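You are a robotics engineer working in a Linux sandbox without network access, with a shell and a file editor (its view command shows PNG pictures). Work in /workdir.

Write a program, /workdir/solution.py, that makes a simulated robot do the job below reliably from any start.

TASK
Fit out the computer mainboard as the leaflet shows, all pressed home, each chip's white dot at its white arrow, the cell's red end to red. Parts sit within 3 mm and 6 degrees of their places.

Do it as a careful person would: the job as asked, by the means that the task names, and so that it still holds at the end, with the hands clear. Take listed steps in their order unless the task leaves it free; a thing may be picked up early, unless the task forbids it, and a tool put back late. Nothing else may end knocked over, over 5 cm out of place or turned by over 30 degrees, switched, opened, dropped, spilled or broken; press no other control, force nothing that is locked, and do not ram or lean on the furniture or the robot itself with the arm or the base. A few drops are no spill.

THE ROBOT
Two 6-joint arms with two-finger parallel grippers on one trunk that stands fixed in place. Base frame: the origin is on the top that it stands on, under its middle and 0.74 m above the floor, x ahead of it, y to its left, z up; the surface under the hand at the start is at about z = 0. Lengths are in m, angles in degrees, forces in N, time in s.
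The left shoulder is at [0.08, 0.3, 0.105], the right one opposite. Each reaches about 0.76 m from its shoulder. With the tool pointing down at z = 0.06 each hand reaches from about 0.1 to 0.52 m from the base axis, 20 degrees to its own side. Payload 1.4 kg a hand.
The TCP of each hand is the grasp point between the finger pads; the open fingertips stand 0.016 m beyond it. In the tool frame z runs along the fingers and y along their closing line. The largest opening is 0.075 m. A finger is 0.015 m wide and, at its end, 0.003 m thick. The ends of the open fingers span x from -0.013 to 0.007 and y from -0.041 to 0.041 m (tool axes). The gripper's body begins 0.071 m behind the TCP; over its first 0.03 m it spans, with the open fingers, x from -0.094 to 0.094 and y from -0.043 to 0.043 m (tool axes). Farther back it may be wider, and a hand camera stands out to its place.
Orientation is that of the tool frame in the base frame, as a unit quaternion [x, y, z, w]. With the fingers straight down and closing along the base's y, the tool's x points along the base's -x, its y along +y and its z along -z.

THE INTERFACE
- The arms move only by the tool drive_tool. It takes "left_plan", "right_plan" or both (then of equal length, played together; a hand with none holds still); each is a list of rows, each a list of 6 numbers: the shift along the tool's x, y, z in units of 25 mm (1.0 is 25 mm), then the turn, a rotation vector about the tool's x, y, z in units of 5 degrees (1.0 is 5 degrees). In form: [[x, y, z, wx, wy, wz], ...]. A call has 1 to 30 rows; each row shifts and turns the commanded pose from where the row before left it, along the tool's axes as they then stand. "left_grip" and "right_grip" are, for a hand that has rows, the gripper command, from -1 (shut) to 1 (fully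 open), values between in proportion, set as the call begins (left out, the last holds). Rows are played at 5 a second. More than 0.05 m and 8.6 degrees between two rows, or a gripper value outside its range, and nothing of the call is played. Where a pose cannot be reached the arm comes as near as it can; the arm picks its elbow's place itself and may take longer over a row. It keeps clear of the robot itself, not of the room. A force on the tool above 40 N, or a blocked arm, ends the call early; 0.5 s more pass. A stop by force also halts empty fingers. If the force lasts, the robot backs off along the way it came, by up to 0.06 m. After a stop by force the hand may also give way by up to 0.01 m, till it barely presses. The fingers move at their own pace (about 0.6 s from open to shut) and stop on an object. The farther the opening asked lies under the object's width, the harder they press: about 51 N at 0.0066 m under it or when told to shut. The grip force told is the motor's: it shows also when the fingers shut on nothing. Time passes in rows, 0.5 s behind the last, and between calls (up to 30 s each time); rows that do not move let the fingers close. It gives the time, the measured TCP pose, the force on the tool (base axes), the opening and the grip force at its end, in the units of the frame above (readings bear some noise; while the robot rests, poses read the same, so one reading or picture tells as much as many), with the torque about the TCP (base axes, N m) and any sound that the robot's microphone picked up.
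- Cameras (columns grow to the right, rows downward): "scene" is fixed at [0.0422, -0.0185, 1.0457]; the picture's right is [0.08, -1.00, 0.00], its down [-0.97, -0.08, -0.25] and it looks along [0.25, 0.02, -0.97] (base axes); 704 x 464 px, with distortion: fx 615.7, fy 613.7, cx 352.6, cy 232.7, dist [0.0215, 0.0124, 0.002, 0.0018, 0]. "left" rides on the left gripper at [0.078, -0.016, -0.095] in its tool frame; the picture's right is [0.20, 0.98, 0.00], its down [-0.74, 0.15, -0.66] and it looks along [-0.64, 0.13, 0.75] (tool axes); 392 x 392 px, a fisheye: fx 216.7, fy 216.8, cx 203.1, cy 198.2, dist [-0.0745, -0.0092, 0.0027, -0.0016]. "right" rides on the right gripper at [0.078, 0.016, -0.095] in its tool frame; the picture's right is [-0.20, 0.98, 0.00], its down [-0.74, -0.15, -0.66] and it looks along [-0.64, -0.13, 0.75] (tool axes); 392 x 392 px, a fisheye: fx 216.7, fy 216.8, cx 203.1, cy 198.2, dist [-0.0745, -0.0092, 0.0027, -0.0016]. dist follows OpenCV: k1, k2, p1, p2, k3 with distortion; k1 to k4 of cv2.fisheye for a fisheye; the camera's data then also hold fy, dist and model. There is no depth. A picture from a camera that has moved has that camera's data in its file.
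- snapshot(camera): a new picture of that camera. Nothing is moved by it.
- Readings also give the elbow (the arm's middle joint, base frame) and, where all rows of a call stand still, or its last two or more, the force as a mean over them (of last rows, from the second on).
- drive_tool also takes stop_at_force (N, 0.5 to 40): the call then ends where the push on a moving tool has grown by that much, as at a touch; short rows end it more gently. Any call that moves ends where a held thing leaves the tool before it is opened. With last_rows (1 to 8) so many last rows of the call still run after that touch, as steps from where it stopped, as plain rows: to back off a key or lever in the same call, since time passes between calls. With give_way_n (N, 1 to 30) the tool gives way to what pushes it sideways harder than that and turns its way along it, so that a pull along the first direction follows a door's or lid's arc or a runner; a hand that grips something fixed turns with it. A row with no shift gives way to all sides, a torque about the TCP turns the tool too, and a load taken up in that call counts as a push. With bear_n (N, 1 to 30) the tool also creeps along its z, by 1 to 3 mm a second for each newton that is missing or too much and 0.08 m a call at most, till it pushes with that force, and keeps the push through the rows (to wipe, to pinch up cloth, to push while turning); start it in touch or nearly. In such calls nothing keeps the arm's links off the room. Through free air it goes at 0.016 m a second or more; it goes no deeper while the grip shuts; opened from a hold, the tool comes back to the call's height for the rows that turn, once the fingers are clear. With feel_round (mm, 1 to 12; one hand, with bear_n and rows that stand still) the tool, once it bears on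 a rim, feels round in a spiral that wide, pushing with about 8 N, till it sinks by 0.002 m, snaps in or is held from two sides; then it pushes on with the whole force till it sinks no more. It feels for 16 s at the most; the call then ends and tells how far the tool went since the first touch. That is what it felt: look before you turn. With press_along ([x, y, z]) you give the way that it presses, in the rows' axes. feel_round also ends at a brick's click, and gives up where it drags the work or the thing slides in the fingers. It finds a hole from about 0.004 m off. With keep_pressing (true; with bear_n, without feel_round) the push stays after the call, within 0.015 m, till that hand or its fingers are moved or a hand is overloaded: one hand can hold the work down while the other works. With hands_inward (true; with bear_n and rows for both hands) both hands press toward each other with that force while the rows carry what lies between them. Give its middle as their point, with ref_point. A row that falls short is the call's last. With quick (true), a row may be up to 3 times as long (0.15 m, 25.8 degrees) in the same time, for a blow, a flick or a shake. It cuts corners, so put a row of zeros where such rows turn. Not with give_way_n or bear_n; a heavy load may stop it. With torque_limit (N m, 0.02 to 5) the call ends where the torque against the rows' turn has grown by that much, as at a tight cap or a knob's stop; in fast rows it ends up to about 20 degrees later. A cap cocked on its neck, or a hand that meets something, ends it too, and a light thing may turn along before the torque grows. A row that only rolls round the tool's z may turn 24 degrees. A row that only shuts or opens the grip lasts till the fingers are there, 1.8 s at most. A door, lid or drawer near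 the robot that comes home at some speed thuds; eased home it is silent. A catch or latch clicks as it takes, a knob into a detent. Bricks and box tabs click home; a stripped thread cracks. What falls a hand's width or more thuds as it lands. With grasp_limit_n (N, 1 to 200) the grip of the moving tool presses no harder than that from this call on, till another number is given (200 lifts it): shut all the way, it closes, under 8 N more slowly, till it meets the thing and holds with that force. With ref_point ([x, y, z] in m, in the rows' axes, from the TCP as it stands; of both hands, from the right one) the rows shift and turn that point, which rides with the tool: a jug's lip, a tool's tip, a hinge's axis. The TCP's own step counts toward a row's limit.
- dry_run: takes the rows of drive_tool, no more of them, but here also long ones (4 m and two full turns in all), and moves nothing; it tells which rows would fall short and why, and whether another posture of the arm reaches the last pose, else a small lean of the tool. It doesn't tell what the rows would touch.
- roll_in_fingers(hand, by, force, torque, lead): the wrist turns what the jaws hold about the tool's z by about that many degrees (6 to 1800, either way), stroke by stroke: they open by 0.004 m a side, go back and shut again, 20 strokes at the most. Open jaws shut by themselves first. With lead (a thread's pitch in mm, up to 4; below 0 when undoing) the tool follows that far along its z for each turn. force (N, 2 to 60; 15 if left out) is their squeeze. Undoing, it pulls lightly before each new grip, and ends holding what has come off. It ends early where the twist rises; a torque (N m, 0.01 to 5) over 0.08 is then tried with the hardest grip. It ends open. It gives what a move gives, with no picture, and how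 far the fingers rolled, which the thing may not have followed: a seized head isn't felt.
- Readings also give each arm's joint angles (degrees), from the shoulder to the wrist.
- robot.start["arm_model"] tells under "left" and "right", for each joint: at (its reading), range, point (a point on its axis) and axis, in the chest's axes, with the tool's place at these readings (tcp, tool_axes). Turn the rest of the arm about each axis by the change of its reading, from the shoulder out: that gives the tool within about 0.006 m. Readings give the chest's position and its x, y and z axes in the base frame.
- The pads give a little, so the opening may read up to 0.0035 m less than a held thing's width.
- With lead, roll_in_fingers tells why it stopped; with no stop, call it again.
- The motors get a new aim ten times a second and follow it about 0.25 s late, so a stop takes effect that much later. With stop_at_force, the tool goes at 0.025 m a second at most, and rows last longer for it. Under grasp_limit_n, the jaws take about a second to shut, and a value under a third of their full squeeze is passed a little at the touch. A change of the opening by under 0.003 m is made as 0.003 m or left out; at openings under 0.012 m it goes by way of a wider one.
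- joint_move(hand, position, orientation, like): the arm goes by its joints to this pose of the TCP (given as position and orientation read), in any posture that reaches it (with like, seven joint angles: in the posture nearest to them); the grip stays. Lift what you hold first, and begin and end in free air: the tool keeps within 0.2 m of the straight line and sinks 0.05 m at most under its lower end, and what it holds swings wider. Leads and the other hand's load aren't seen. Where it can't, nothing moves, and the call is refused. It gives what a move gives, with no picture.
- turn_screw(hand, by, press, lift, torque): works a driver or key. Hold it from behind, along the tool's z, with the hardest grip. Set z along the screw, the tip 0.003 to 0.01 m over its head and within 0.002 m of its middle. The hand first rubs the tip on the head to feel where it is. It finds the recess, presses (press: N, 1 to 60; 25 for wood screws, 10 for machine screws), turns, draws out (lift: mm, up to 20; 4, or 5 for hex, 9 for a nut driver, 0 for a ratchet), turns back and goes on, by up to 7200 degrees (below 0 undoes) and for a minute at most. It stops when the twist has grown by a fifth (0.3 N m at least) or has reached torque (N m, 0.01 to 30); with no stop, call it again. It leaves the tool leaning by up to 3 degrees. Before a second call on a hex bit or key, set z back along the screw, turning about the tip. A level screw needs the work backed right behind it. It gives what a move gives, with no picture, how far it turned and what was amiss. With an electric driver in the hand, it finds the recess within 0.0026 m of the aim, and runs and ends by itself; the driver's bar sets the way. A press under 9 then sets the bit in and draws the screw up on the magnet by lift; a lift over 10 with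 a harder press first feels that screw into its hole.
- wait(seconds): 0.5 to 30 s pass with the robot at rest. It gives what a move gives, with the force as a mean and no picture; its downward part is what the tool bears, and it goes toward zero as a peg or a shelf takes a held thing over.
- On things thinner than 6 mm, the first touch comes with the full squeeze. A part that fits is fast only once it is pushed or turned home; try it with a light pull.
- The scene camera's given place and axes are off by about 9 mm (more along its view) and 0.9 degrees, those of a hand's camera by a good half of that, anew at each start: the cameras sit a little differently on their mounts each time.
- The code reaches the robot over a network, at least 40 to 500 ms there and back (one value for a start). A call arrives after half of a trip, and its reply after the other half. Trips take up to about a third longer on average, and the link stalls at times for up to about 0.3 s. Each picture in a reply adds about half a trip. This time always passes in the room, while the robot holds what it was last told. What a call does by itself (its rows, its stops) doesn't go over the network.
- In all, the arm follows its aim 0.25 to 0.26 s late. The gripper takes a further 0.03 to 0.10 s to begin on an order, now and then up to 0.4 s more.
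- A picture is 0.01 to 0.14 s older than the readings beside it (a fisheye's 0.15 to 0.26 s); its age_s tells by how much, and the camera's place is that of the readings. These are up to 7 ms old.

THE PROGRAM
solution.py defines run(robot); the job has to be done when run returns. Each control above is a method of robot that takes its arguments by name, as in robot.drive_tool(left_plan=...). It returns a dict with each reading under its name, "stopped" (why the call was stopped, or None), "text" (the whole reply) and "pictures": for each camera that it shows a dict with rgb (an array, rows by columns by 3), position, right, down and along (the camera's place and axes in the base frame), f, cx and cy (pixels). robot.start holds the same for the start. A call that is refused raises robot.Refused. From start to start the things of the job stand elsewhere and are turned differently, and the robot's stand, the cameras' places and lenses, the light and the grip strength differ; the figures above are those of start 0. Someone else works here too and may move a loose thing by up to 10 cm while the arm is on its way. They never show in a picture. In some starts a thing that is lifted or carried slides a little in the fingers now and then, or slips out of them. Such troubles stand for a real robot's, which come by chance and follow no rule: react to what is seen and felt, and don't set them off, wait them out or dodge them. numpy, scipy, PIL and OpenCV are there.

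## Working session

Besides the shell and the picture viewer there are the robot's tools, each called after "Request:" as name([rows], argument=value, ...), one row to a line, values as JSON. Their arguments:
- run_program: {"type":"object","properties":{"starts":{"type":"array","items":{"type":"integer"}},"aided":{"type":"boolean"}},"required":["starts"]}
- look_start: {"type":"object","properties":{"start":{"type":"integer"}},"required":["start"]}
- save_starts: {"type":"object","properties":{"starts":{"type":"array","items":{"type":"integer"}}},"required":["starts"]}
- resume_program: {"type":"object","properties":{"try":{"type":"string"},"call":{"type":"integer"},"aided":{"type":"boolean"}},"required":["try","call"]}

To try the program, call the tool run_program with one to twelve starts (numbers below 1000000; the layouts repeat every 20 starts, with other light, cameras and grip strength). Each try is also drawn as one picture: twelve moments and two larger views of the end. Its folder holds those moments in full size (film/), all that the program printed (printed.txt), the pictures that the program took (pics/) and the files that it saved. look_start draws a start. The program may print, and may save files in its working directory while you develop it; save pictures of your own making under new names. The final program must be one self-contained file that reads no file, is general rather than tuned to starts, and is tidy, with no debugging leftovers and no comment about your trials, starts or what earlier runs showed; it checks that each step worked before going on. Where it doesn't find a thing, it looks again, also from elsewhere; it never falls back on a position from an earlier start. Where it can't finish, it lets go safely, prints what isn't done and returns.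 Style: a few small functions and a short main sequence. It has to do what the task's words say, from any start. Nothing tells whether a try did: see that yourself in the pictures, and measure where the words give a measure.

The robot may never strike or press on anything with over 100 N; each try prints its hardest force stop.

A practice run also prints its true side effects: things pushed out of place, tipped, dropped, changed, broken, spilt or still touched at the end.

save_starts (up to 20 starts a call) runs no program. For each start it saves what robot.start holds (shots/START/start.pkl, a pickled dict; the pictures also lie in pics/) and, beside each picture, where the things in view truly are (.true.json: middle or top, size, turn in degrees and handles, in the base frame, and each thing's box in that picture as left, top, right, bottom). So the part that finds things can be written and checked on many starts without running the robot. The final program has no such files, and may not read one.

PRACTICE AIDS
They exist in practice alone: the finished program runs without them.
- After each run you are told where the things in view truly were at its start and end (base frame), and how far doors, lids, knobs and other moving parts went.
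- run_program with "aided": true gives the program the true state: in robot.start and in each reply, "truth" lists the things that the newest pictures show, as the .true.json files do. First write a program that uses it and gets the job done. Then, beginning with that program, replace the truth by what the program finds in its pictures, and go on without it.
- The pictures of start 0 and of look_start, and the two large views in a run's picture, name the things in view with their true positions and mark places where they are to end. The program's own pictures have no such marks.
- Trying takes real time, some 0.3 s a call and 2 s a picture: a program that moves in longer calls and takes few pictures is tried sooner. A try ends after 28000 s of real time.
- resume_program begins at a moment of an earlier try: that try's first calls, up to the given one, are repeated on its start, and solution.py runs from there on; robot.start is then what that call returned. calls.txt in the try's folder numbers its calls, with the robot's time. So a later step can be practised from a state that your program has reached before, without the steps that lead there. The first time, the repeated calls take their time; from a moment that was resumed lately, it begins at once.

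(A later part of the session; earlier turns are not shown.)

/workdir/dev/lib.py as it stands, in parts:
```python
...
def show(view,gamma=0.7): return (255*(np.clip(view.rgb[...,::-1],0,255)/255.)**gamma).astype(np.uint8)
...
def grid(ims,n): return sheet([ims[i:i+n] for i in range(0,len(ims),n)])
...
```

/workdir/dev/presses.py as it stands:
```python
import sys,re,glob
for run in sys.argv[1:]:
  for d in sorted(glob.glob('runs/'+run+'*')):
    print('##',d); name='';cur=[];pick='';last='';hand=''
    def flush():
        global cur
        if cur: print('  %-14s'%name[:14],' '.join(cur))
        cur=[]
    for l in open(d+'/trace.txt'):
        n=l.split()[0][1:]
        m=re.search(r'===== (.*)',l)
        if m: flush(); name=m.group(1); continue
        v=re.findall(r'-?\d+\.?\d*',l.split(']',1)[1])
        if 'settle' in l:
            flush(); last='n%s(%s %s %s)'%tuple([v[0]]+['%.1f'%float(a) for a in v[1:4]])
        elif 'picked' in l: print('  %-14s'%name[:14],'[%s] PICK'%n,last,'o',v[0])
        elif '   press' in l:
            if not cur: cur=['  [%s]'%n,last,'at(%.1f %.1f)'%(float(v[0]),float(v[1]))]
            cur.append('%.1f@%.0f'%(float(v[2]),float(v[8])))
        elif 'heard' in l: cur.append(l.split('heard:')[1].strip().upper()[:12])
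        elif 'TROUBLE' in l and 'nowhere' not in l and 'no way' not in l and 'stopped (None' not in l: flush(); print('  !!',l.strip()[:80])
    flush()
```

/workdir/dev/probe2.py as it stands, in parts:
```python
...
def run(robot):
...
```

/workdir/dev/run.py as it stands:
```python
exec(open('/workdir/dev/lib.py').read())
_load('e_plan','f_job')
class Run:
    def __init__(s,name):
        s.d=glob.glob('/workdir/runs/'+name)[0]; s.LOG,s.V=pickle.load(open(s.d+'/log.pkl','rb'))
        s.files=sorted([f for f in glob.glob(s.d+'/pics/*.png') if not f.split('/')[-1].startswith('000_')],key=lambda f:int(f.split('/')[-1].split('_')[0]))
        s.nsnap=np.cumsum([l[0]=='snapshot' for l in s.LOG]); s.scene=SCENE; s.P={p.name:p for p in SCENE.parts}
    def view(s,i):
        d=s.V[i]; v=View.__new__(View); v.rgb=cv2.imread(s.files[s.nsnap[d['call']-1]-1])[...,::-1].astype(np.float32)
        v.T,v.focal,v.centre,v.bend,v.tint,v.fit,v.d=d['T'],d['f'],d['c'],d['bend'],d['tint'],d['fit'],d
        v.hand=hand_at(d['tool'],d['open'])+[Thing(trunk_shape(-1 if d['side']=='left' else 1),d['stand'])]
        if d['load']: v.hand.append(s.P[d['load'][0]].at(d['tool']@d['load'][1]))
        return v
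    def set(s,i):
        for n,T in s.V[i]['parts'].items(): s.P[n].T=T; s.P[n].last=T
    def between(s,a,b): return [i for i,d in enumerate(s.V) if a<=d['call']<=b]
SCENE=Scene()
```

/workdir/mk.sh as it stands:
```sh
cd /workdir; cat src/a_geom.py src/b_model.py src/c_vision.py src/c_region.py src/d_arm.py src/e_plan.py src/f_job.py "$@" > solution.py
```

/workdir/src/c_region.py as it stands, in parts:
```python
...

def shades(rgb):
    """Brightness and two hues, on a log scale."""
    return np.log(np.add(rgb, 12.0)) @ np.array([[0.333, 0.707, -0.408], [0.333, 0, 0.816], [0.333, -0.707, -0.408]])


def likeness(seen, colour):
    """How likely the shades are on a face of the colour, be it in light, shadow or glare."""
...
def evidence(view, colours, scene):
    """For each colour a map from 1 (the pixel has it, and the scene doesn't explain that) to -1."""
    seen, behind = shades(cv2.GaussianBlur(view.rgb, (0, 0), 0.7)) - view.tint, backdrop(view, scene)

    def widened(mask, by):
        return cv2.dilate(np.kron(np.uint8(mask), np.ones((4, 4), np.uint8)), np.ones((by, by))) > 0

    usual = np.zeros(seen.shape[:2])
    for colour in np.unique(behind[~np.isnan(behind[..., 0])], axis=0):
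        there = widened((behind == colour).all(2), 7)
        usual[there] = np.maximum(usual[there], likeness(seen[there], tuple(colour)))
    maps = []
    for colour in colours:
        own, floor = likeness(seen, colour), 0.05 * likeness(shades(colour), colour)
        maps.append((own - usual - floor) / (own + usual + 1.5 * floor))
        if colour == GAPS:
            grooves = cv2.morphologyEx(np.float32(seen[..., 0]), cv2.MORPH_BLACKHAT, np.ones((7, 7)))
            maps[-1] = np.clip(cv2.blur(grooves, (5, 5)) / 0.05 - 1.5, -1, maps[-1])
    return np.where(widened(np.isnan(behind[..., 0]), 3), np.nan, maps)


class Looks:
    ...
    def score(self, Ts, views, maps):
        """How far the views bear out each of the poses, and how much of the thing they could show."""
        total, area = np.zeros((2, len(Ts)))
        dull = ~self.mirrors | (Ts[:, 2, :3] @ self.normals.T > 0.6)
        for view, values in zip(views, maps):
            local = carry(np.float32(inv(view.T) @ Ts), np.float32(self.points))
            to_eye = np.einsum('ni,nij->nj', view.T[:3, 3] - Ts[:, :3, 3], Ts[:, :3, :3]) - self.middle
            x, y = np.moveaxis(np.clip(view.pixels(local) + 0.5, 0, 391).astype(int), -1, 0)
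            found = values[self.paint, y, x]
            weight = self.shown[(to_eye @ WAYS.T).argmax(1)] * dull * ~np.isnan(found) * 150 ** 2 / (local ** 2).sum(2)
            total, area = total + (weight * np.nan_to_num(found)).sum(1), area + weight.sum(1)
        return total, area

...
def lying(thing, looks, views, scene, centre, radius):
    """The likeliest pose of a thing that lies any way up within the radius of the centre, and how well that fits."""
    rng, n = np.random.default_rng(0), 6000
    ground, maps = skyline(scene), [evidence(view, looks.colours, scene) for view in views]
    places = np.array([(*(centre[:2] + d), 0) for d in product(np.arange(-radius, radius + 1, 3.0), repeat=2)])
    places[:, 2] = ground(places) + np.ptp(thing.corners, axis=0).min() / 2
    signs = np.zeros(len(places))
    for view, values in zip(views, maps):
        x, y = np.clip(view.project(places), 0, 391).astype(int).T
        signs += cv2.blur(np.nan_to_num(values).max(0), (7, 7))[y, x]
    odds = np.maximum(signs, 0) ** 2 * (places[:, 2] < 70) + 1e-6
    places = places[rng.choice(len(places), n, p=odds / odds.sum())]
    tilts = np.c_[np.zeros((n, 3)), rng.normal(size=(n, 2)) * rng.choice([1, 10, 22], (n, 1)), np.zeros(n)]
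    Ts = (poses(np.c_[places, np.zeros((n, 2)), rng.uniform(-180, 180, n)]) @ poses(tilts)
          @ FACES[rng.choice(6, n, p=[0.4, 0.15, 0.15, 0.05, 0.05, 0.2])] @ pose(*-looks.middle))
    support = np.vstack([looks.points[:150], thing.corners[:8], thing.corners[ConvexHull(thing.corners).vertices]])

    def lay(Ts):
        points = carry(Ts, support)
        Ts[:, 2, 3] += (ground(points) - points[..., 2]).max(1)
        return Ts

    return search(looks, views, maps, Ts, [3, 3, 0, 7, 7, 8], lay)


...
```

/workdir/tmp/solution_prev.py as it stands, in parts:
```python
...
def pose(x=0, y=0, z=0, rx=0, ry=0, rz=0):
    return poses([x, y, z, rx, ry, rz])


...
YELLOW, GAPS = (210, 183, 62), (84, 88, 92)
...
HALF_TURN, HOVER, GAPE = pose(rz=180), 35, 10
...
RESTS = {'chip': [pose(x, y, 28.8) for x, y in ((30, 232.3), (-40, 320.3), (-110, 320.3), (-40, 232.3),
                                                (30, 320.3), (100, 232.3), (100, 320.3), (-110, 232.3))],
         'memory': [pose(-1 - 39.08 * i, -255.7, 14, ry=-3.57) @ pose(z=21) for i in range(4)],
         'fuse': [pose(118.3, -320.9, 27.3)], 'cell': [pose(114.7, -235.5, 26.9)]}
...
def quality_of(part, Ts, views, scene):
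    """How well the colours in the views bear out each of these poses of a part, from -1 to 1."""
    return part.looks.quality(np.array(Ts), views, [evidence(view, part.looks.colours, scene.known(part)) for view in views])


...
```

```bash
cd /workdir && cat dev/lib.py dev/tloose.py dev/tkit.py dev/tplan.py dev/fake.py; ls runs; ls runs/008_start2 | head -20
```

```text
import sys,pickle,json,glob,copy,time
def _load(*names):
    for n in names: exec(compile(open('/workdir/src/%s.py'%n).read(),n,'exec'),globals())
_load('a_geom','c_vision')
np.set_printoptions(precision=2,suppress=True,linewidth=180)
def cam_pose(p):
    T=np.eye(4); T[:3,:3]=Rotation.from_matrix(np.array([p['right'],p['down'],p['along']]).T).as_matrix(); T[:3,3]=np.array(p['position'])*1000; return T
def tool_pose(r,side):
    T=np.eye(4); T[:3,:3]=Rotation.from_quat(r[side+'_orientation']).as_matrix(); T[:3,3]=np.array(r[side+'_position'])*1000; return T
def show(view,gamma=0.7): return (255*(np.clip(view.rgb[...,::-1],0,255)/255.)**gamma).astype(np.uint8)
def draw(view,targets,scene,sc=3,crop=None,gamma=0.7):
    im=cv2.resize(show(view,gamma),None,fx=sc,fy=sc,interpolation=cv2.INTER_CUBIC)
    P,uv,n,dc=outline(view,targets,scene)
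    if len(P):
        d,s=measure(view,uv,n,dc,2)
        for a,e,q in zip(uv,d,s): cv2.circle(im,tuple(int(z) for z in ((a+0.5)*sc-0.5).round()),1,(0,255,255) if abs(e)<0.7 and q>3 else (0,0,255),-1)
    if crop: x,y,w,h=crop; im=im[int(y*sc):int((y+h)*sc),int(x*sc):int((x+w)*sc)]
    return im
def sheet(rows):
    n=max(len(r) for r in rows); return np.vstack([np.hstack(r+[np.zeros_like(rows[0][0])]*(n-len(r))) for r in rows])
def grid(ims,n): return sheet([ims[i:i+n] for i in range(0,len(ims),n)])
def zoom(v,P,half,n=300,gamma=0.7,up=(0,0,1),things=(),label=None):
    P=np.array(P,float); t=v.T[:3,3]; d=P-t; L=norm(d); d/=L
    r=np.cross(d,up)
    if norm(r)<0.2: r=np.cross(d,[1,0,0])
    r/=norm(r); w=np.cross(d,r)
    g=np.linspace(-half,half,n); W=P+g[None,:,None]*r+g[:,None,None]*w
    im=sample(show(v,gamma),v.project(W.reshape(-1,3)).reshape(n,n,2),cv2.INTER_LANCZOS4)
    for th in things:
        Q=carry(th.T,th.samples[:,:3])-t; ray=Q/norm(Q,axis=1)[:,None]; vis=cast(list(things)+v.hand,t,ray)[0]>norm(Q,axis=1)-1
        s=L/(Q@d); x=(Q@r*s+half)/(2*half)*(n-1); y=(Q@w*s+half)/(2*half)*(n-1)
        for a,b,k in zip(x[vis],y[vis],s[vis]):
            if k>0 and 0<=a<n-2 and 0<=b<n-2: im[int(round(b)):int(round(b))+2,int(round(a)):int(round(a))+2]=(255,0,255)
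    cv2.putText(im,label or '%.0f %.0f %.0f'%tuple(t-P),(2,12),0,.4,(0,255,255),1)
    return im
def best_views(B,P,k,minang=14):
    c=[]; P=np.array(P,float)
    for v in B:
        uv=v.project(P[None]); Q=P-v.T[:3,3]
        if not v.shows(uv)[0] or norm(uv-v.centre)>175: continue
        if (cast(v.hand,v.T[:3,3],v.rays(uv+np.array([[0,0],[12,0],[-12,0],[0,12],[0,-12]])))[0]<norm(Q)).any(): continue
        c.append((norm(Q)*getattr(v,'dull',1),v))
    c.sort(key=lambda a:a[0]); out=[]
    for _,v in c:
        d=v.T[:3,3]-P; d/=norm(d)
        if all(d@e<np.cos(np.radians(minang)) for e,_ in out): out.append((d,v))
    return [v for _,v in out[:k]]
def shapefit(groups,build,p,free,reaches=(4,3,3,2,2,2,2,2),prior=3.0):
    """groups: dicts(views, scene, pivot, spread, X); build(p,view,g)->targets (Things) before the group's motion X."""
    for reach in reaches:
        H=np.eye(len(free))/prior**2; b=np.zeros(len(free)); keep=[]; res=[]
        for g in groups:
            g.setdefault('x',np.zeros(6)); JP=[];JC=[];D=[];S=[]
            for v in g['views']:
                X=g['pivot']@poses(g['x'])@inv(g['pivot'])
                tg=build(p,v,g)
                for t in tg: t.T=X@t.T
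                P,uv,n,dc=outline(v,tg,g['scene']+tg)
                if len(P)<3: continue
                d,s=measure(v,uv,n,dc,reach)
                allP=np.vstack([carry(t.T,t.samples[:,:3]) for t in tg])
                from scipy.spatial import cKDTree
                idx=cKDTree(allP).query(P)[1]
                if '_W' not in p or p['_W'][0]!=(id(g),id(v),reach,str(p.get('_it'))):pass
                Wt=[]
                for t in tg:
                    for so in t.solids: Wt.append(edge_weights(so))
                cols=[]
                for k in free:
                    q=dict(p); q[k]+=0.01; t2=build(q,v,g); j=0; out=[]
                    for t in t2:
                        for so in t.solids: out.append(carry(X@t.T,Wt[j]@so.corners)); j+=1
                    cols.append(((v.project(np.vstack(out)[idx])-uv)*n).sum(1)/0.01)
                JP.append(np.array(cols).T); D.append(d); S.append(s)
                JC.append(((v.project(carry(g['pivot']@poses(g['x']+0.01*np.eye(6))@inv(g['pivot'])@inv(X),P))-uv)*n).sum(2).T/0.01)
            if not D: continue
            Jp,Jc,d,s=np.vstack(JP),np.vstack(JC),np.concatenate(D),np.concatenate(S)
            w=np.clip(s/12,0,1)**2/(1+(d/(0.25*reach))**2)**2; res.append(abs(d)[s>3])
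            Pi=inv(g['spread']); A=inv(Jc.T@(Jc*w[:,None])+Pi); Cc=Jc.T@(Jp*w[:,None]); bc=Jc.T@(w*d)-Pi@g['x']
            H+=Jp.T@(Jp*w[:,None])-Cc.T@A@Cc; b+=Jp.T@(w*d)-Cc.T@A@bc; keep.append((g,A,Cc,bc))
        x=np.linalg.solve(H,b)
        for k,dx in zip(free,x): p[k]+=dx
        for g,A,Cc,bc in keep: g['x']=g['x']+A@(bc-Cc@x)
    res=np.concatenate(res); sd=np.sqrt(np.diag(inv(H)))*0.5
    print('median %.3f n %d'%(np.median(res),len(res))); print(', '.join('%s=%.2f%s'%(k,p[k],'(%.1f)'%e if e>0.15 else '') for k,e in zip(free,sd)))
def edge_weights(so):
    if not hasattr(so,'_W'):
        W=np.zeros((len(so.samples),len(so.corners)))
        for r,s in zip(W,so.samples):
            rel=so.corners-s[:3]; t=rel@s[3:]; on=np.flatnonzero(norm(rel-t[:,None]*s[3:],axis=1)<1e-4)
            i,j=on[t[on].argmin()],on[t[on].argmax()]; r[i]=t[j]/(t[j]-t[i]); r[j]=1-r[i]
        so._W=W
    return so._W
_load('b_model','c_region','d_arm')
OFF={1:(-50,50),2:(0,-100),5:(0,-100),10:(0,50),12:(0,50),13:(-50,-100),17:(-50,0)}
def kit_of(st): return np.array([363.,26,0])+np.r_[OFF.get(st%20,(0,0)),0]
def unpack(d):
    v=View.__new__(View); v.rgb=d['rgb'].astype(np.float32); v.T=d['T']; v.focal,v.centre,v.bend=d['f'],d['c'],d['bend']; v.hand=hand_at(d['tool'],d['open']); v.open=d['open']; v.tint=np.zeros(3); v.tool=d['tool']; v.tag=d['tag']; v.fit=d['fit']; v.count=d['count']; return v
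def load_views(run):
    LOG,ex=pickle.load(open('/workdir/runs/%s/log.pkl'%run,'rb'))
    return {k:[unpack(d) for d in ex[k]] for k in ('left','right')}
def all_views():
    out=[]
    for run in ('003_start0','004_start14','004_start18','005_start14'):
        for side,ds in pickle.load(open('/workdir/tmp/%s.pkl'%run,'rb')).items():
            last=[]
            for d in ds:
                v=unpack(d); v.run=run; v.side=side; v.start=int(run.split('start')[1]); v.dull=1 if (v.start,side) in ((0,'left'),(14,'right'),(18,'right'),(18,'left')) else 1.2
                if any(abs(step(v.T,T)).max()<7 for T in last): continue
                last.append(v.T); out.append(v)
    return out
def truth(start):
    T=json.load(open('/workdir/shots/%d/pics/000_scene.true.json'%start))['things']
    for c in ('left','right'): T+=json.load(open('/workdir/shots/%d/pics/000_%s.true.json'%(start,c)))['things']
    return T
def plot(series,w=420,h=300,xr=None,yr=None,label=''):
    """series: list of (x,y,colour)."""
    im=np.full((h,w,3),255,np.uint8); X=np.concatenate([s[0] for s in series]); Y=np.concatenate([s[1] for s in series])
    xr=xr or (X.min(),X.max()); yr=yr or (Y.min(),Y.max())
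    fx=lambda x:int(30+(x-xr[0])/(xr[1]-xr[0])*(w-40)); fy=lambda y:int(h-20-(y-yr[0])/(yr[1]-yr[0])*(h-35))
    for r,f,hor in ((xr,fx,0),(yr,fy,1)):
        st=10**np.floor(np.log10((r[1]-r[0])/3)); st*= 5 if (r[1]-r[0])/st>20 else 2 if (r[1]-r[0])/st>9 else 1
        for t in np.arange(np.ceil(r[0]/st),r[1]/st+1e-9)*st:
            c=(120,120,120) if abs(t)<1e-9 else (225,225,225)
            if hor: cv2.line(im,(30,f(t)),(w,f(t)),c); cv2.putText(im,'%g'%round(t,4),(0,f(t)+4),0,.35,(0,0,0))
            else: cv2.line(im,(f(t),0),(f(t),h-20),c); cv2.putText(im,'%g'%round(t,4),(f(t)-8,h-6),0,.35,(0,0,0))
    for x,y,c in series:
        for a,b in zip(x,y):
            if xr[0]<=a<=xr[1] and yr[0]<=b<=yr[1]: cv2.circle(im,(fx(a),fy(b)),2,c,-1)
    cv2.putText(im,label,(35,12),0,.45,(0,0,200)); return im
COL=[(200,0,0),(0,150,0),(0,0,220),(0,160,200),(180,0,180),(90,90,90),(200,160,0),(0,0,0)]
exec(open('/workdir/dev/lib.py').read())
REST={'processor':(30,232,0),'video chip':(-40,320,0),'clock crystal':(-110,320,0),'system chip':(-40,232,0),'letters chip':(30,320,0),'sound chip':(100,232,0),'right port chip':(100,320,0),'left port chip':(-110,232,180)}
def scene_at(dy):
    scene=[Thing(board_shape(),pose()),Thing(bench_shape(),pose())]
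    for i in range(4): scene.append(Thing(memory_shape(),pose(-1-39.08*i,-255.7,14,ry=-3.57)@pose(z=21)))
    scene+=[Thing(cell_shape(),pose(114.7,-235.5,26.9)),Thing(fuse_shape(),pose(118.3,-320.9,27.3))]
    for t in scene: t.T=pose(y=dy)@t.T
    return scene+[Thing(room_shape(),pose())]
TH={'modulator can':Thing(modulator_shape()),'heat sink':Thing(sink_shape())}; LK={n:Looks(t,400) for n,t in TH.items()}
AV=all_views(); ims=[]
for run,st in (('007_start3',3),('007_start7',7),('',0),('',14),('',18)):
    scene=scene_at({7:54,3:4}.get(st,0))
    for n,th in TH.items():
        t=[t for t in truth(st) if t['name']==n][0]; c=np.array(t['centre'])*1000-kit_of(st)
        if n[0]=='m' and st==7: c[1]+=54
        V=[v for v in load_views(run)['right'] if v.tag==n] if run else best_views([v for v in AV if v.start==st and v.side=='right'],c,3)
        if not V: continue
        for v in V: v.tint=tint_of(v,scene)
        for W in (V[:1],V[-1:],V[:3]):
            t0=time.time(); T,q=lying(th,LK[n],W,scene,c+[30,20,0],120); th.T=T
            piv=T@pose(*LK[n].middle); off,_,fit,cnt=align(W,[th],scene+[th],piv,spread_of(2,2,2,3,3,3)); th.T=piv@poses(off)@inv(piv)@T
            print(st,n,len(W),'q %.2f'%q,(carry(th.T,LK[n].middle[None])[0]-c).round(),'yaw %.0f/%.0f tilt %.0f/%.0f'%(np.degrees(np.arctan2(-th.T[1,1],-th.T[0,1])),t['yaw'],np.degrees(np.arccos(th.T[2,2])),t['tilt']),'fit %.2f %d'%(fit,cnt),off,'%.1fs'%(time.time()-t0))
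            ims.append(zoom(W[0],c,42,220,things=[th],label='%d %d q%.2f'%(st,len(W),q)))
        scene.append(Thing(th.solids,th.T))
cv2.imwrite('tmp/m.png',grid(ims,6))
exec(open('/workdir/dev/lib.py').read())
t=time.time()
kit=Thing(board_shape()+bench_shape()[1:]); table=Thing(bench_shape()[:1],pose())
looks=Looks(kit,2500); print(len(looks.points),looks.colours,time.time()-t)
for st in range(20):
    s=pickle.load(open('/workdir/shots/%d/start.pkl'%st,'rb')); t=time.time()
    V=[View(s['pictures'][k],cam_pose(s['pictures'][k]),hand_at(tool_pose(s,k),75)) for k in ('left','right')]
    maps=[evidence(v,looks.colours,[table]) for v in V]
    Ts=poses([(x,y,0,0,0,0) for x in range(200,520,20) for y in range(-200,220,20)])
    T,q=search(looks,V,maps,Ts,[12,12,0,0,0,3])
    print(st,step(pose(*kit_of(st)),T),'%.2f %.1fs'%(q,time.time()-t))
exec(open('/workdir/dev/lib.py').read()); _load('e_plan')
class R: pass
def loose_pose(scene,part,st):
    n={'can':'modulator can','sink':'heat sink'}[part.kind]
    t=[t for t in truth(st) if t['name']==n][0]; c=np.array(t['centre'])*1000-kit_of(st)
    ground=skyline(scene.known(part)); best=None; sup=np.vstack([part.looks.points,part.corners])
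    for a in range(0,360,10):
        T=pose(c[0],c[1],0,rz=t['yaw']+90)@poses([0,0,0,t['tilt']*np.cos(np.radians(a)),t['tilt']*np.sin(np.radians(a)),0])@pose(*-part.middle)
        if t['tilt']>80 and a%180!=90: continue
        P=carry(T,sup); T[2,3]+=(ground(P)-P[:,2]).max(); z=carry(T,part.middle[None])[0,2]
        if best is None or abs(z-c[2])<best[0]: best=(abs(z-c[2]),T)
    return best[1]
scene=Scene()
for st in map(int,sys.argv[1:]):
    r=R(); r.start=pickle.load(open('/workdir/shots/%d/start.pkl'%st,'rb')); arms=[Arm(r,s,scene) for s in('left','right')]
    for a in arms: a.stand=pose(*-kit_of(st))
    for p in scene.parts: p.T=None
    for k,rests in RESTS.items():
        for p,T in zip([p for p in scene.parts if p.kind==k],rests): p.lay(T@HALF_TURN if p.name=='left port chip' else T)
    for p in scene.parts[-2:]: p.lay(loose_pose(scene,p,st))
    out=[]
    for p in scene.parts:
        s=p.name[:4]+p.name[-1]+':'
        for k in range(5):
            t=time.time()
            try: arm,g,T=plan(arms,p)
            except Trouble as e: s+='FAIL(%.0fs)'%(time.time()-t); break
            H=T@g.T; yaw=np.degrees(np.arctan2(-H[0,1],H[1,1])); home=any(T is h for h in p.homes)
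            s+='%s%.0f/%.0f y%.0f w%.0f tip%.1f'%(arm.side[0],slant(p.T@g.T),slant(H),yaw,g.width,(g.T@[0,0,TIP,1])[2])+('' if home else ' ->(%.0f %.0f t%.0f) '%(T[0,3],T[1,3],np.degrees(np.arccos(np.clip(T[2,2],-1,1)))))+('[%.0fs]'%(time.time()-t) if time.time()-t>2 else '')
            if not home:
                F=min(FACES,key=lambda F:-F[2,:3]@T[2,:3]); v=np.cross(F[2,:3],T[2,:3]); T=T@about(pose(*p.middle),np.r_[0,0,0,np.degrees(v)])
            p.lay(T)
            if home: break
        out.append(s)
    print(st,' | '.join(out))
# a crude stand-in: flat-colour pictures, ideal grips, snaps when near home
import sys,os,pickle,json
st=int(sys.argv[1]); TROUBLE=sys.argv[2:]; sys.argv=sys.argv[:1]
exec(open('/workdir/dev/tplan.py').read())
os.makedirs('/workdir/tmp/fake%d'%st,exist_ok=True); os.chdir('/workdir/tmp/fake%d'%st)
sys.path.insert(0,'/workdir'); import solution as S
rng=np.random.default_rng(st)
class Fake:
    class Refused(Exception): pass
    def __init__(s):
        s.start=pickle.load(open('/workdir/shots/%d/start.pkl'%st,'rb')); s.r=dict(s.start); s.pics=dict(s.start['pictures']); s.t=0
        s.arms={k:Arm(s,k,scene) for k in ('left','right')}; s.cmd={}
        for k,a in s.arms.items(): a.stand=pose(*-kit_of(st)); a.errors[:6]=rng.normal(size=6)*[.7,.5,.5,1,1,1]; a.errors[18]=0; s.cmd[k]=a.chain(a.joints)[0]; a.mount=pose(*rng.normal(size=3)*2)@a.mount
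        for k,rests in RESTS.items():
            for p,T in zip([p for p in scene.parts if p.kind==k],rests): p.lay(T@HALF_TURN if p.name=='left port chip' else T)
        for p in scene.parts[-2:]: p.lay(loose_pose(scene,p,st))
    def drop(s,p,T):
        F=min(FACES,key=lambda F:-F[2,:3]@T[2,:3]); T=T@about(pose(*p.middle),np.r_[0,0,0,np.degrees(np.cross(F[2,:3],T[2,:3]))])
        P=carry(T,np.vstack([p.looks.points,p.corners])); T[2,3]+=(skyline(scene.known(p))(P)-P[:,2]).max(); p.lay(T)
    def drive_tool(s,**kw):
        text=''
        for k,a in s.arms.items():
            if k+'_plan' not in kw: continue
            assert 1<=len(kw[k+'_plan'])<=30
            if k+'_grip' in kw:
                want=37.5*(kw[k+'_grip']+1); tip=(a.T@[0,0,TIP-2,1])[:3]
                if want<1 and not a.part:
                    a.opening=0
                    for p in scene.parts:
                        for f in p.faces:
                            if p.T is not None and norm(carry(p.T,np.array([f.middle]))[0]-tip)<7 and abs(p.T[:3,0 if f.yaw else 1]@a.T[:3,1])>.95: a.part,a.held,a.opening,p.T=p,inv(a.T)@p.T,f.width-1.1,None
                elif want>1:
                    if a.part and want>a.opening:
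                        p,a.part=a.part,None
                        if p.done: p.lay(p.seat)
                        else: s.drop(p,a.T@a.held)
                    if not a.part: a.opening=want
            for row in kw[k+'_plan']:
                assert norm(row[:3])<=2 and norm(row[3:])<=1.72,row
                s.cmd[k]=s.cmd[k]@poses(np.array(row)*[25,25,25,5,5,5]); q=a.solve(s.cmd[k],a.joints); s.t+=.2
                if not a.allows(q): print('FAKE out of reach',q); continue
                old=a.joints; a.joints=q
                if a.part:
                    for h in [h for p in scene.parts if p.name[-9:]==a.part.name[-9:] or p.kind==a.part.kind=='memory' for h in p.homes]:
                        if norm((a.T@a.held)[:2,3]-h[:2,3])<25 and (a.T@a.held)[2,3]<h[2,3]:
                            a.joints=old; e=step(h,a.T@a.held)
                            if not a.part.done and abs(e[:2]).max()<2 and abs(e[5])<5: a.part.done,a.part.seat,text=True,h,'heard: snap'
                            break
                if a.joints is q:
                    room=hand_room(a.T[None],a.opening+1,a.surroundings())[0]
                    if room<-1.5: print('FAKE collision',len(S.LOG),k,a.T[:3,3],room)
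            if a.part and 'slip' in TROUBLE and not a.part.done and len(kw[k+'_plan'])>8 and a.T[2,3]>70 and a.part.kind!='memory' and rng.random()<.15:
                print('FAKE slip',a.part.name); p,a.part,a.opening=a.part,None,0; s.drop(p,pose(*rng.normal(size=2)*15)@a.T@a.held@pose(rz=rng.normal()*30))
            if 'move' in TROUBLE and len(kw[k+'_plan'])>8 and rng.random()<.05:
                p=rng.choice([p for p in scene.parts if p.T is not None and not p.done and p.kind!='memory'] or [None])
                if p: print('FAKE move',p.name); s.drop(p,pose(*rng.uniform(-40,40,2))@p.T@pose(rz=rng.normal()*30))
            T=a.chain(a.joints)[0]; s.r[k+'_position']=T[:3,3]/1000; s.r[k+'_orientation']=Rotation.from_matrix(T[:3,:3]).as_quat(); s.r[k+'_joint angles']=np.insert(a.joints,2,0); s.r[k+'_opening']=a.opening/1000
        s.t+=.5
        return dict(s.r,stopped=None,text=text,time=s.t)
    def snapshot(s,camera):
        a=s.arms[camera]; v=a.put(View(s.pics[camera])); g=np.dstack(np.meshgrid(np.arange(392.),np.arange(392.)))
        things=scene.known()+v.hand; im=0
        for d in ((-.25,-.25),(.25,.25)):
            c=cast(things,v.T[:3,3],v.rays(g+d).reshape(-1,3))[1]; im=im+np.nan_to_num(c,nan=110).reshape(392,392,3)/2
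        im=cv2.GaussianBlur(im,(0,0),.6)+rng.normal(size=im.shape)*2
        return dict(s.r,text='',time=s.t,pictures={camera:dict(s.pics[camera],rgb=np.clip(im,0,255).astype(np.uint8))})
S.run(Fake()); print('FAKE not home:',[p.name for p in scene.parts if not p.done])
002_start1
003_start0
004_start14
004_start18
005_start14
006_start0
006_start14
007_start3
007_start7
008_start0
008_start2
008_start4
008_start9
009_start2
010_start2
011_start0
calls.txt
film
film.png
log.pkl
pics
printed.txt
solution.py
trace.txt
```

```bash
cd /workdir && python dev/presses.py 008_start4 008_start9 | cut -c1-170 | head -190
```

```text
## runs/008_start4
  processor      [49] PICK n6(0.3 -0.3 0.1) o 14.8
  processor        [64] n9(0.5 -0.0 1.9) at(0.5 0.0) 2.5@1 0.6@9 -0.9@18 SNAP -5.1@25 0.5@1
  video chip     [80] PICK n1(0.3 0.8 0.2) o 14.8
  video chip       [93] n7(-0.1 -0.0 -1.1) at(-0.1 0.1) 1.4@1 -0.3@10 -1.7@16 SNAP -5.0@25 -0.3@1
  clock crystal  [108] PICK n1(0.6 0.2 0.0) o 10.7
  clock crystal    [115] n0(-0.3 -0.3 0.7) at(-1.1 0.1) 1.2@-2 -0.6@8 SNAP -2.5@15 0.5@-0
  system chip    [129] PICK n1(-0.6 0.5 -0.1) o 14.8
  system chip      [136] n1(0.1 0.2 0.8) at(-0.1 0.0) 1.3@3 -0.1@11 SNAP -2.1@17 0.0@1
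  !! [143 247s] TROUBLE it is not in its place
  system chip    [153] PICK n1(0.1 0.2 0.8) o 44.6
  !! [154 272s] TROUBLE it no longer lies where it was seen
  system chip    [164] PICK n1(0.1 0.2 0.8) o 44.6
  !! [165 296s] TROUBLE it no longer lies where it was seen
  system chip    [175] PICK n1(0.1 0.2 0.8) o 44.6
  !! [176 321s] TROUBLE it no longer lies where it was seen
  system chip    [186] PICK n1(0.1 0.2 0.8) o 44.6
  !! [187 346s] TROUBLE it no longer lies where it was seen
  letters chip   [201] PICK n6(-0.3 -0.4 -0.2) o 14.8
  letters chip     [209] n0(-0.2 0.3 0.3) at(1.3 -0.3) 5.5@2 -0.3@8 -1.7@14 SNAP -3.8@24 -0.5@1
  sound chip     [224] PICK n1(0.2 0.7 0.3) o 14.8
  sound chip       [233] n1(-0.1 -0.1 1.2) at(0.2 -0.1) 1.4@1 -0.5@9 -1.9@16 SNAP -4.0@23 -0.6@2
  right port chi [248] PICK n1(0.0 -0.0 -0.2) o 14.8
  right port chi   [260] n6(-0.3 0.1 0.3) at(0.5 -0.1) 2.9@1 -0.1@10 -1.5@17 -2.4@24 1.9@-1
  right port chi   [278] n9(0.6 -0.2 0.7) at(-0.3 -0.2) 3.8@-0 -0.0@8 -1.3@16 -2.5@24 2.1@-0
  right port chi   [293] n5(-0.2 0.1 -1.0) at(-0.8 0.0) 2.5@-0 -0.3@8 -1.6@16 -2.7@24 1.4@1
  right port chi   [310] n6(0.1 -0.2 0.2) at(0.7 -0.4) 3.1@1 0.3@9 -1.1@16 -2.5@24 1.9@-0
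  right port chi   [321] n1(-0.3 -0.2 -0.6) at(-0.9 0.6) 2.5@2 1.2@9 -0.2@17 -1.4@25 1.9@-1
  right port chi   [340] n9(-0.1 0.3 -1.0) at(1.2 -1.1) 4.4@0 1.7@7 -0.4@16 -1.6@23 2.7@1
  !! [358 619s] TROUBLE it does not snap in
  right port chi [372] PICK n1(-0.8 0.1 0.0) o 50.7
  left port chip [401] PICK n3(-0.7 -0.6 -0.5) o 14.8
  left port chip   [408] n1(0.3 -0.1 0.2) at(-0.2 0.2) 0.8@2 -0.4@10 SNAP -2.7@17 -0.5@-2
  fuse           [1517] PICK n7(-0.3 -0.5 -0.5) o 5.1
  fuse             [1527] n4(0.3 0.0 0.8) at(0.4 0.5) 7.2@5 5.5@12 4.4@21 1.9@28 7.0@1
  fuse             [1541] n3(0.3 -0.2 0.8) at(0.7 0.5) 6.7@5 5.5@13 4.2@20 1.2@28 6.0@2
  fuse             [1556] n6(0.3 -0.2 -0.2) at(1.0 0.1) 6.2@4 4.6@12 3.4@18 1.9@27 5.9@1
  fuse             [1567] n1(0.3 -0.2 0.1) at(0.6 0.6) 6.1@5 4.5@12 3.4@20 1.9@26 5.7@-1
  fuse             [1582] n6(-0.0 -0.4 0.2) at(0.4 0.4) 6.0@3 4.8@12 3.2@18 2.0@27 6.5@-0
  fuse             [1592] n1(-0.1 -0.4 -1.1) at(-0.0 0.2) 5.5@3 4.5@12 3.1@18 1.4@26 4.7@-0
  !! [1610 3196s] TROUBLE it does not snap in
  cell           [1624] PICK n1(-0.2 0.4 0.0) o 23.7
  cell             [1633] n2(-0.2 0.1 1.1) at(0.0 0.8) 5.5@4 SNAP -0.9@7 -2.1@16 0.2@1
  modulator      [1653] PICK n1(-0.9 -0.5 -0.0) o 42.9
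  modulator        [1667] n6(-0.0 -0.4 -0.1) at(-0.7 -0.4) 4.7@0 1.6@8 SNAP -0.4@15 1.3@-2
  heat sink      [1691] PICK n4(-0.4 0.6 0.2) o 17.9
  heat sink        [1700] n2(-0.2 -0.2 -0.5) at(0.5 1.7) 1.6@1 -0.5@9 -2.4@18 SNAP -6.4@25 -0.0@3
  system chip    [1718] PICK n2(-0.2 -0.2 -0.5) o 45.0
  !! [1719 3408s] TROUBLE it no longer lies where it was seen
  system chip    [1729] PICK n2(-0.2 -0.2 -0.5) o 45.0
  !! [1730 3433s] TROUBLE it no longer lies where it was seen
  system chip    [1740] PICK n2(-0.2 -0.2 -0.5) o 45.0
  !! [1741 3457s] TROUBLE it no longer lies where it was seen
  system chip    [1751] PICK n2(-0.2 -0.2 -0.5) o 45.0
  !! [1752 3482s] TROUBLE it no longer lies where it was seen
  system chip    [1762] PICK n2(-0.2 -0.2 -0.5) o 45.0
  !! [1763 3506s] TROUBLE it no longer lies where it was seen
## runs/008_start9
  processor      [47] PICK n4(0.2 -0.3 0.1) o 14.7
  processor        [55] n2(0.2 -0.2 -1.2) at(0.3 0.0) 2.3@3 1.3@10 SNAP -0.7@19 1.1@-1
  video chip     [76] PICK n7(-0.2 -0.6 -0.8) o 14.7
  video chip       [90] n7(0.0 0.1 1.1) at(0.2 0.5) 2.8@0 0.3@10 -1.1@18 SNAP -3.5@25 -0.0@0
  clock crystal  [107] PICK n3(0.6 -0.2 -0.3) o 10.9
  clock crystal    [123] n9(-0.7 0.4 0.3) at(0.8 -0.8) 4.3@2 0.3@8 -1.6@17 -3.8@24 0.7@-0
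  clock crystal    [135] n1(-0.2 0.5 0.7) at(-0.2 0.5) 1.7@2 0.5@9 -1.5@16 -3.4@25 0.5@2
  clock crystal    [146] n2(-0.1 -0.3 -0.0) at(-0.6 0.1) 1.7@2 0.4@10 -1.5@18 -4.0@26 0.6@2
  clock crystal    [164] n9(-0.2 -0.3 -2.4) at(-0.1 -0.6) 3.7@3 2.5@8 1.3@18 -1.6@25 3.5@2
  clock crystal    [177] n2(-0.2 0.0 0.3) at(0.4 -0.3) 1.8@-1 0.6@6 -1.4@16 -3.6@24 2.8@1
  clock crystal    [190] n4(0.3 -0.2 0.1) at(-1.0 -0.2) 3.1@2 2.0@9 0.7@18 -1.7@25 2.9@1
  !! [203 299s] TROUBLE it does not snap in
  clock crystal  [221] PICK n5(0.8 -0.2 0.4) o 10.9
  clock crystal    [233] n6(-0.1 -0.4 -0.9) at(-0.1 0.6) 1.5@3 0.2@8 SNAP -1.8@18 0.5@-1
  system chip    [249] PICK n3(-0.3 -0.3 -0.1) o 14.7
  system chip      [264] n9(0.1 -0.1 0.9) at(-0.2 0.5) 3.5@0 0.8@8 SNAP -0.8@17 0.5@1
  letters chip   [285] PICK n5(-0.4 0.1 -0.3) o 14.7
  letters chip     [301] n9(0.3 0.0 1.3) at(0.8 -0.2) 3.9@1 -0.1@9 SNAP -1.8@17 -0.6@1
  sound chip     [319] PICK n3(-0.0 0.4 0.1) o 14.7
  sound chip       [327] n2(0.2 -0.3 -1.1) at(-0.2 0.1) 1.6@2 0.2@10 SNAP -1.7@16 0.2@-0
  right port chi [341] PICK n1(0.1 0.3 0.4) o 14.7
  right port chi   [353] n6(0.1 -0.3 0.6) at(0.6 -0.9) 4.5@1 0.5@8 -0.5@18 SNAP -2.0@25 0.2@-0
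  left port chip [371] PICK n3(0.1 0.3 0.3) o 14.7
  left port chip   [382] n3(-0.0 0.1 0.3) at(0.6 -0.3) 2.5@1 0.6@10 -0.2@17 SNAP -1.8@25 -0.2@1
  fuse           [1566] PICK n2(-0.3 -0.4 -0.2) o 5.3
  fuse             [1580] n8(0.1 0.4 0.8) at(0.2 0.7) 7.1@6 6.0@14 5.4@23 1.8@30 7.3@-0
  fuse             [1596] n6(0.2 -0.1 1.2) at(0.2 0.1) 7.7@5 6.6@15 6.1@23 1.2@29 7.5@0
  fuse             [1607] n1(-0.1 -0.1 0.9) at(-0.8 0.4) 7.1@4 6.2@14 5.6@20 3.6@28 7.1@2
  fuse             [1626] n9(0.1 0.3 1.3) at(0.0 0.3) 7.8@7 6.8@16 6.0@24 0.0@31 7.2@3
  fuse             [1637] n2(0.3 -0.2 0.2) at(0.3 -0.4) 6.5@4 5.6@11 4.7@21 3.2@27 6.7@-1
  fuse             [1650] n2(-0.2 0.2 -0.2) at(0.5 0.4) 6.3@2 5.3@9 4.8@17 3.7@27 6.2@2
  !! [1665 2876s] TROUBLE it does not snap in
  cell           [1682] PICK n3(-0.1 0.9 0.0) o 23.8
  cell             [1694] n4(-0.1 0.5 -0.1) at(0.5 -0.1) 3.6@3 SNAP -1.4@8 -2.5@18 -0.8@-1
  modulator      [1720] PICK n7(-0.0 0.4 1.2) o 43.0
  modulator        [1734] n6(-0.2 0.1 -0.3) at(-0.1 0.3) 5.5@2 4.7@10 4.1@18 2.6@27 5.4@2
  modulator        [1752] n7(-0.2 0.3 0.9) at(0.3 0.9) 5.1@2 4.4@12 3.7@20 -2.1@26 5.2@1
  modulator        [1769] n6(0.2 -0.1 0.1) at(1.0 0.5) 5.4@1 4.3@10 3.6@19 -1.0@26 4.9@1
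  modulator        [1786] n6(0.2 0.3 -1.0) at(0.4 0.6) 5.0@-1 4.2@10 3.5@19 -1.9@25 5.2@2
  modulator        [1800] n3(-0.3 0.2 0.1) at(0.6 1.0) 5.3@3 4.6@10 3.7@18 -0.9@26 5.2@1
  modulator        [1811] n1(-0.1 0.3 -1.1) at(-0.0 0.1) 5.5@4 4.6@10 4.2@19 -1.5@27 5.7@-3
  !! [1824 3108s] TROUBLE it does not snap in
  modulator      [1844] PICK n7(0.5 0.5 0.4) o 43.0
  modulator        [1853] n1(0.3 0.5 1.0) at(0.2 0.5) 5.7@-0 4.9@10 SNAP -0.9@17 0.5@1
  heat sink      [1880] PICK n7(-0.0 0.9 -0.2) o 17.8
  heat sink        [1891] n3(0.1 -0.1 0.6) at(0.4 -1.2) 1.1@2 -0.4@11 SNAP -2.4@16 -0.3@0
```

```bash
cd /workdir && grep -n "memory" runs/008_start2/trace.txt | head -20 | cut -c1-200; cat > tmp/t1.py <<'E'
exec(open('/workdir/dev/run.py').read())
ims=[]
for name in ('008_start2','008_start4','008_start9'):
    R=Run(name); ids=[i for i,d in enumerate(R.V[:20]) if d['tag']=='survey' and d['side']=='right'][-6:]
    for i in ids: ims.append(show(R.view(i))[::1,::1])
cv2.imwrite('tmp/m.png',cv2.resize(grid(ims,6),None,fx=0.8,fy=0.8,interpolation=cv2.INTER_AREA))
E
python tmp/t1.py
```

```text
29:[36 60s]   quality memory module 1 [-0.23 -0.19 -0.06 -0.07 -0.28 -0.26 -0.24 -0.21]
30:[36 60s]   quality memory module 2 [-0.23 -0.19 -0.06 -0.07 -0.28 -0.26 -0.24 -0.21]
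31:[36 60s]   quality memory module 3 [-0.23 -0.19 -0.06 -0.07 -0.28 -0.26 -0.24 -0.21]
32:[36 60s]   quality memory module 4 [-0.23 -0.19 -0.06 -0.07 -0.28 -0.26 -0.24 -0.21]
321:[445 643s] ===== memory module 1
323:[448 650s]   lying memory module 1 (-85.7 -149.6 79.3 yaw -98 tilt 78) q 0.00 cpu 0.3
325:[450 652s]   lying memory module 1 (71.7 -161.0 25.1 yaw -90 tilt 18) q 0.12 cpu 0.3
327:[452 655s]   lying memory module 1 (-1.4 -254.9 30.5 yaw -180 tilt 4) q 0.20 cpu 0.3
329:[454 658s]   lying memory module 1 (-30.0 -480.0 888.3 yaw 35 tilt 94) q 0.00 cpu 0.3
331:[456 662s]   lying memory module 1 (76.0 -164.2 44.2 yaw 87 tilt 152) q 0.05 cpu 0.3
333:[458 666s]   lying memory module 1 (22.0 -474.0 901.1 yaw 163 tilt 91) q 0.00 cpu 0.3
335:[460 670s]   lying memory module 1 (-63.5 -233.5 52.3 yaw -86 tilt 94) q 0.13 cpu 0.3
337:[462 674s]   lying memory module 1 (-5.9 -213.5 59.9 yaw 6 tilt 72) q 0.37 cpu 0.3
341:[468 686s]   lying memory module 1 (-6.1 -252.5 34.7 yaw 3 tilt 16) q -0.24 cpu 0.7
344:[470 692s]   lying memory module 1 (-72.6 -286.4 54.0 yaw -66 tilt 49) q 0.03 cpu 0.3
346:[472 696s]   lying memory module 1 (-108.0 -223.0 53.2 yaw -109 tilt 71) q 0.12 cpu 0.3
348:[474 700s]   lying memory module 1 (78.1 -24.4 74.2 yaw 89 tilt 46) q 0.02 cpu 0.3
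350:[476 703s]   lying memory module 1 (181.0 -78.0 284.2 yaw -109 tilt 8) q 0.00 cpu 0.3
352:[478 706s]   lying memory module 1 (-94.5 -6.4 68.8 yaw 96 tilt 89) q -0.02 cpu 0.3
354:[481 714s]   lying memory module 1 (74.0 70.9 46.8 yaw 71 tilt 107) q 0.02 cpu 0.3
```

View /workdir/tmp/m.png

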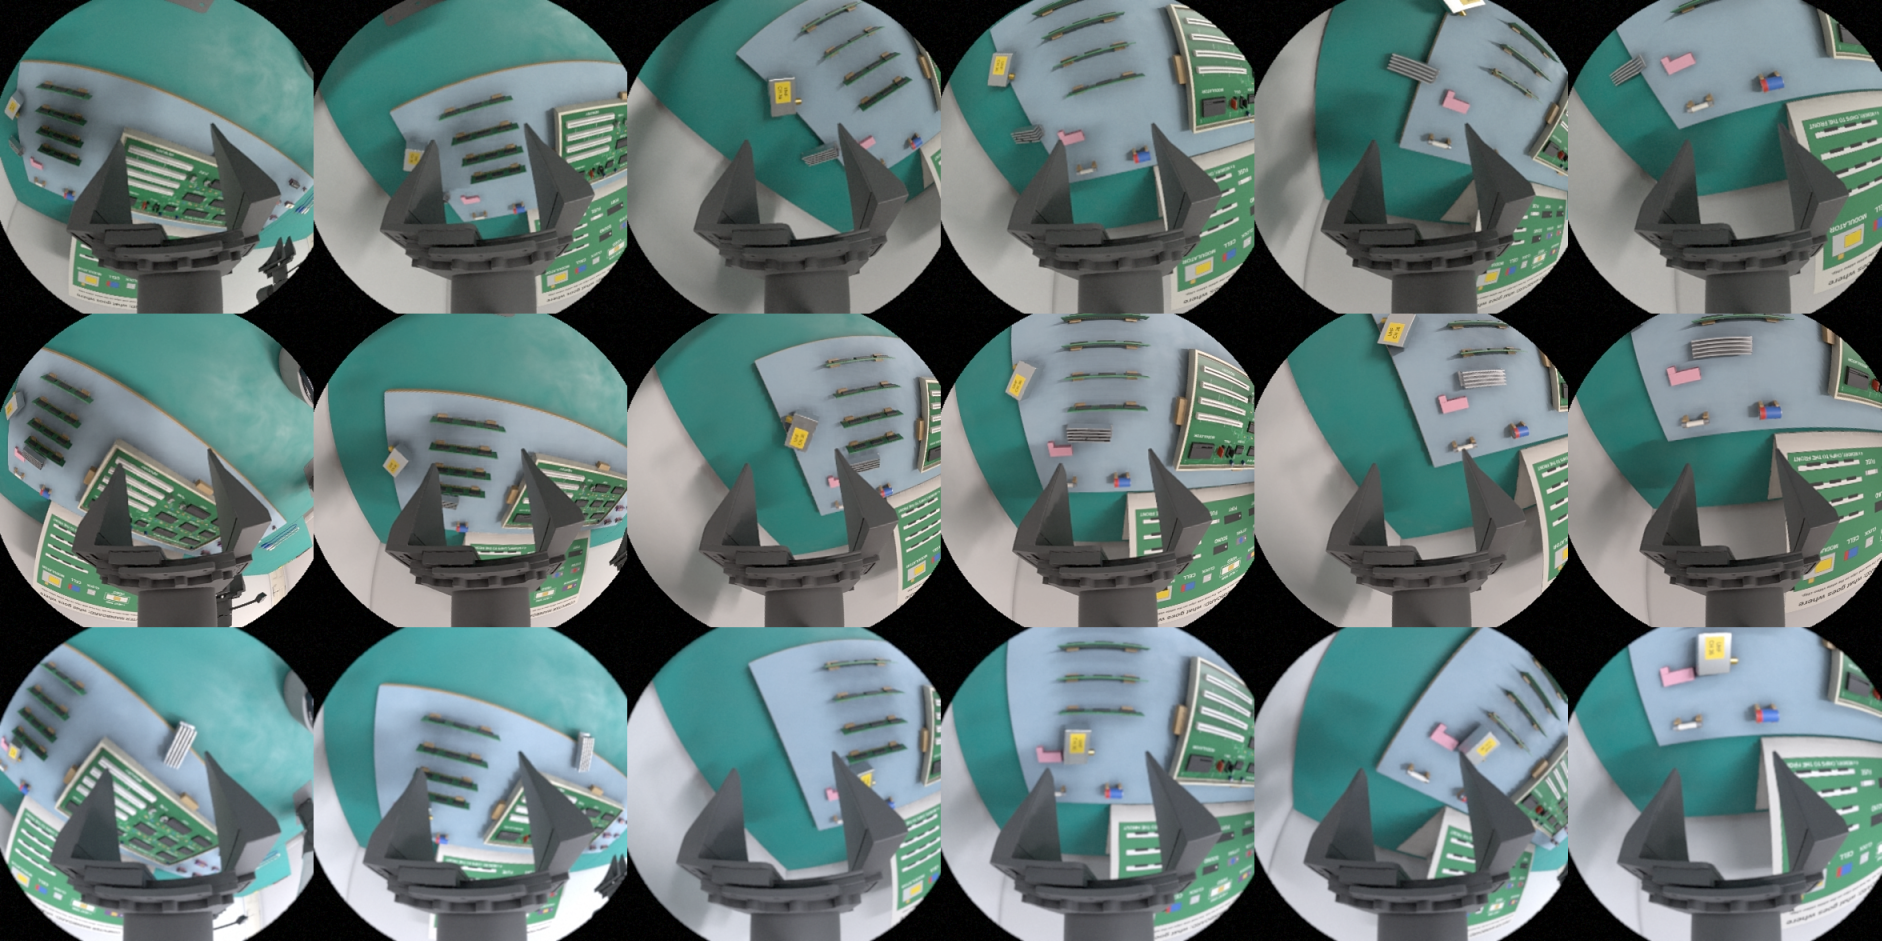

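```bash
cd /workdir && cp -r src tmp/src_v1 && python - <<'E'
import re
s=open('src/c_region.py').read()
s=s.replace('''    """For each colour a map from 1 (the pixel has it, and the scene doesn't explain that) to -1."""''','''    """For each colour, facing up and facing sideways, a map from 1 (the pixel has it, unlike the scene) to -1."""''')
s=s.replace('''        own, floor = likeness(seen, colour), 0.05 * likeness(shades(colour), colour)
        maps.append((own - usual - floor) / (own + usual + 1.5 * floor))
        if colour == GAPS:
            grooves = cv2.morphologyEx(np.float32(seen[..., 0]), cv2.MORPH_BLACKHAT, np.ones((7, 7)))
            maps[-1] = np.clip(cv2.blur(grooves, (5, 5)) / 0.05 - 1.5, -1, maps[-1])
''','''        lit, floor = likeness(seen, colour), 0.05 * likeness(shades(colour), colour)
        own = np.array([lit, np.maximum(lit, SH[1] * likeness(seen, tuple(SH[0] * np.array(colour))))])
        maps.append((own - usual - floor) / (own + usual + 1.5 * floor))
        if colour == GAPS:
            grooves = cv2.morphologyEx(np.float32(seen[..., 0]), cv2.MORPH_BLACKHAT, np.ones((7, 7)))
            maps[-1] = np.minimum(np.maximum(cv2.blur(grooves, (5, 5)) / 0.05 - 1.5, -1), maps[-1])
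''')
s=s.replace('''        dull = ~self.mirrors | (Ts[:, 2, :3] @ self.normals.T > 0.6)
''','''        sideways = Ts[:, 2, :3] @ self.normals.T < 0.6
        dull = ~(self.mirrors & sideways)
''')
s=s.replace("found = values[self.paint, y, x]","found = values[self.paint, sideways.astype(int), y, x]")
s=s.replace("np.nan_to_num(values).max(0), (7, 7))","np.nan_to_num(values[:, 0]).max(0), (7, 7))")
s=s.replace("def shades(rgb):","SH = [0.42, 0.7]\n\n\ndef shades(rgb):")
open('src/c_region.py','w').write(s)
E
cat > tmp/t1.py <<'E'
exec(open('/workdir/dev/run.py').read())
for name in ('008_start2','008_start4','008_start9'):
    R=Run(name); ids=[i for i,d in enumerate(R.V[:20]) if d['tag']=='survey' and d['side']=='right'][-6:]
    V=[R.view(i) for i in ids]; R.set(ids[0])
    for p in SCENE.parts:
        if p.kind=='memory': p.T=None
    rests=np.array(RESTS['memory']); p=R.P['memory module 1']
    for SH[:] in ((0.42,0),(0.42,0.7),(0.35,0.7),(0.5,0.7)):
        print(name,SH,quality_of(p,[*rests,*rests@HALF_TURN,*pose(x=19)@rests],V,SCENE))
E
python tmp/t1.py
```

```text
008_start2 [0.42, 0] [-0.23 -0.19 -0.06 -0.07 -0.28 -0.26 -0.24 -0.21 -0.89 -0.86 -0.84 -0.91]
008_start2 [0.42, 0.7] [-0.15 -0.08  0.02 -0.06 -0.15 -0.12 -0.12 -0.19 -0.88 -0.85 -0.84 -0.91]
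008_start2 [0.35, 0.7] [-0.15 -0.08  0.01 -0.06 -0.15 -0.11 -0.12 -0.2  -0.88 -0.85 -0.84 -0.91]
008_start2 [0.5, 0.7] [-0.15 -0.08  0.01 -0.06 -0.16 -0.14 -0.13 -0.19 -0.88 -0.85 -0.84 -0.91]
008_start4 [0.42, 0] [-0.11 -0.08 -0.05  0.01 -0.25 -0.2  -0.22 -0.21 -0.81 -0.82 -0.85 -0.92]
008_start4 [0.42, 0.7] [-0.02  0.01  0.02  0.01 -0.11 -0.06 -0.1  -0.19 -0.79 -0.82 -0.85 -0.92]
008_start4 [0.35, 0.7] [-0.03  0.01  0.01  0.01 -0.1  -0.06 -0.1  -0.19 -0.79 -0.82 -0.85 -0.92]
008_start4 [0.5, 0.7] [-0.02  0.01  0.02  0.01 -0.12 -0.08 -0.11 -0.18 -0.79 -0.82 -0.85 -0.92]
008_start9 [0.42, 0] [-0.2  -0.14 -0.1  -0.1  -0.22 -0.24 -0.23 -0.2  -0.83 -0.88 -0.92 -0.92]
008_start9 [0.42, 0.7] [-0.16 -0.09 -0.07 -0.1  -0.1  -0.13 -0.17 -0.19 -0.83 -0.88 -0.92 -0.92]
008_start9 [0.35, 0.7] [-0.17 -0.1  -0.08 -0.1  -0.1  -0.13 -0.18 -0.19 -0.83 -0.88 -0.92 -0.92]
008_start9 [0.5, 0.7] [-0.16 -0.09 -0.07 -0.1  -0.11 -0.14 -0.17 -0.18 -0.83 -0.88 -0.92 -0.92]
```

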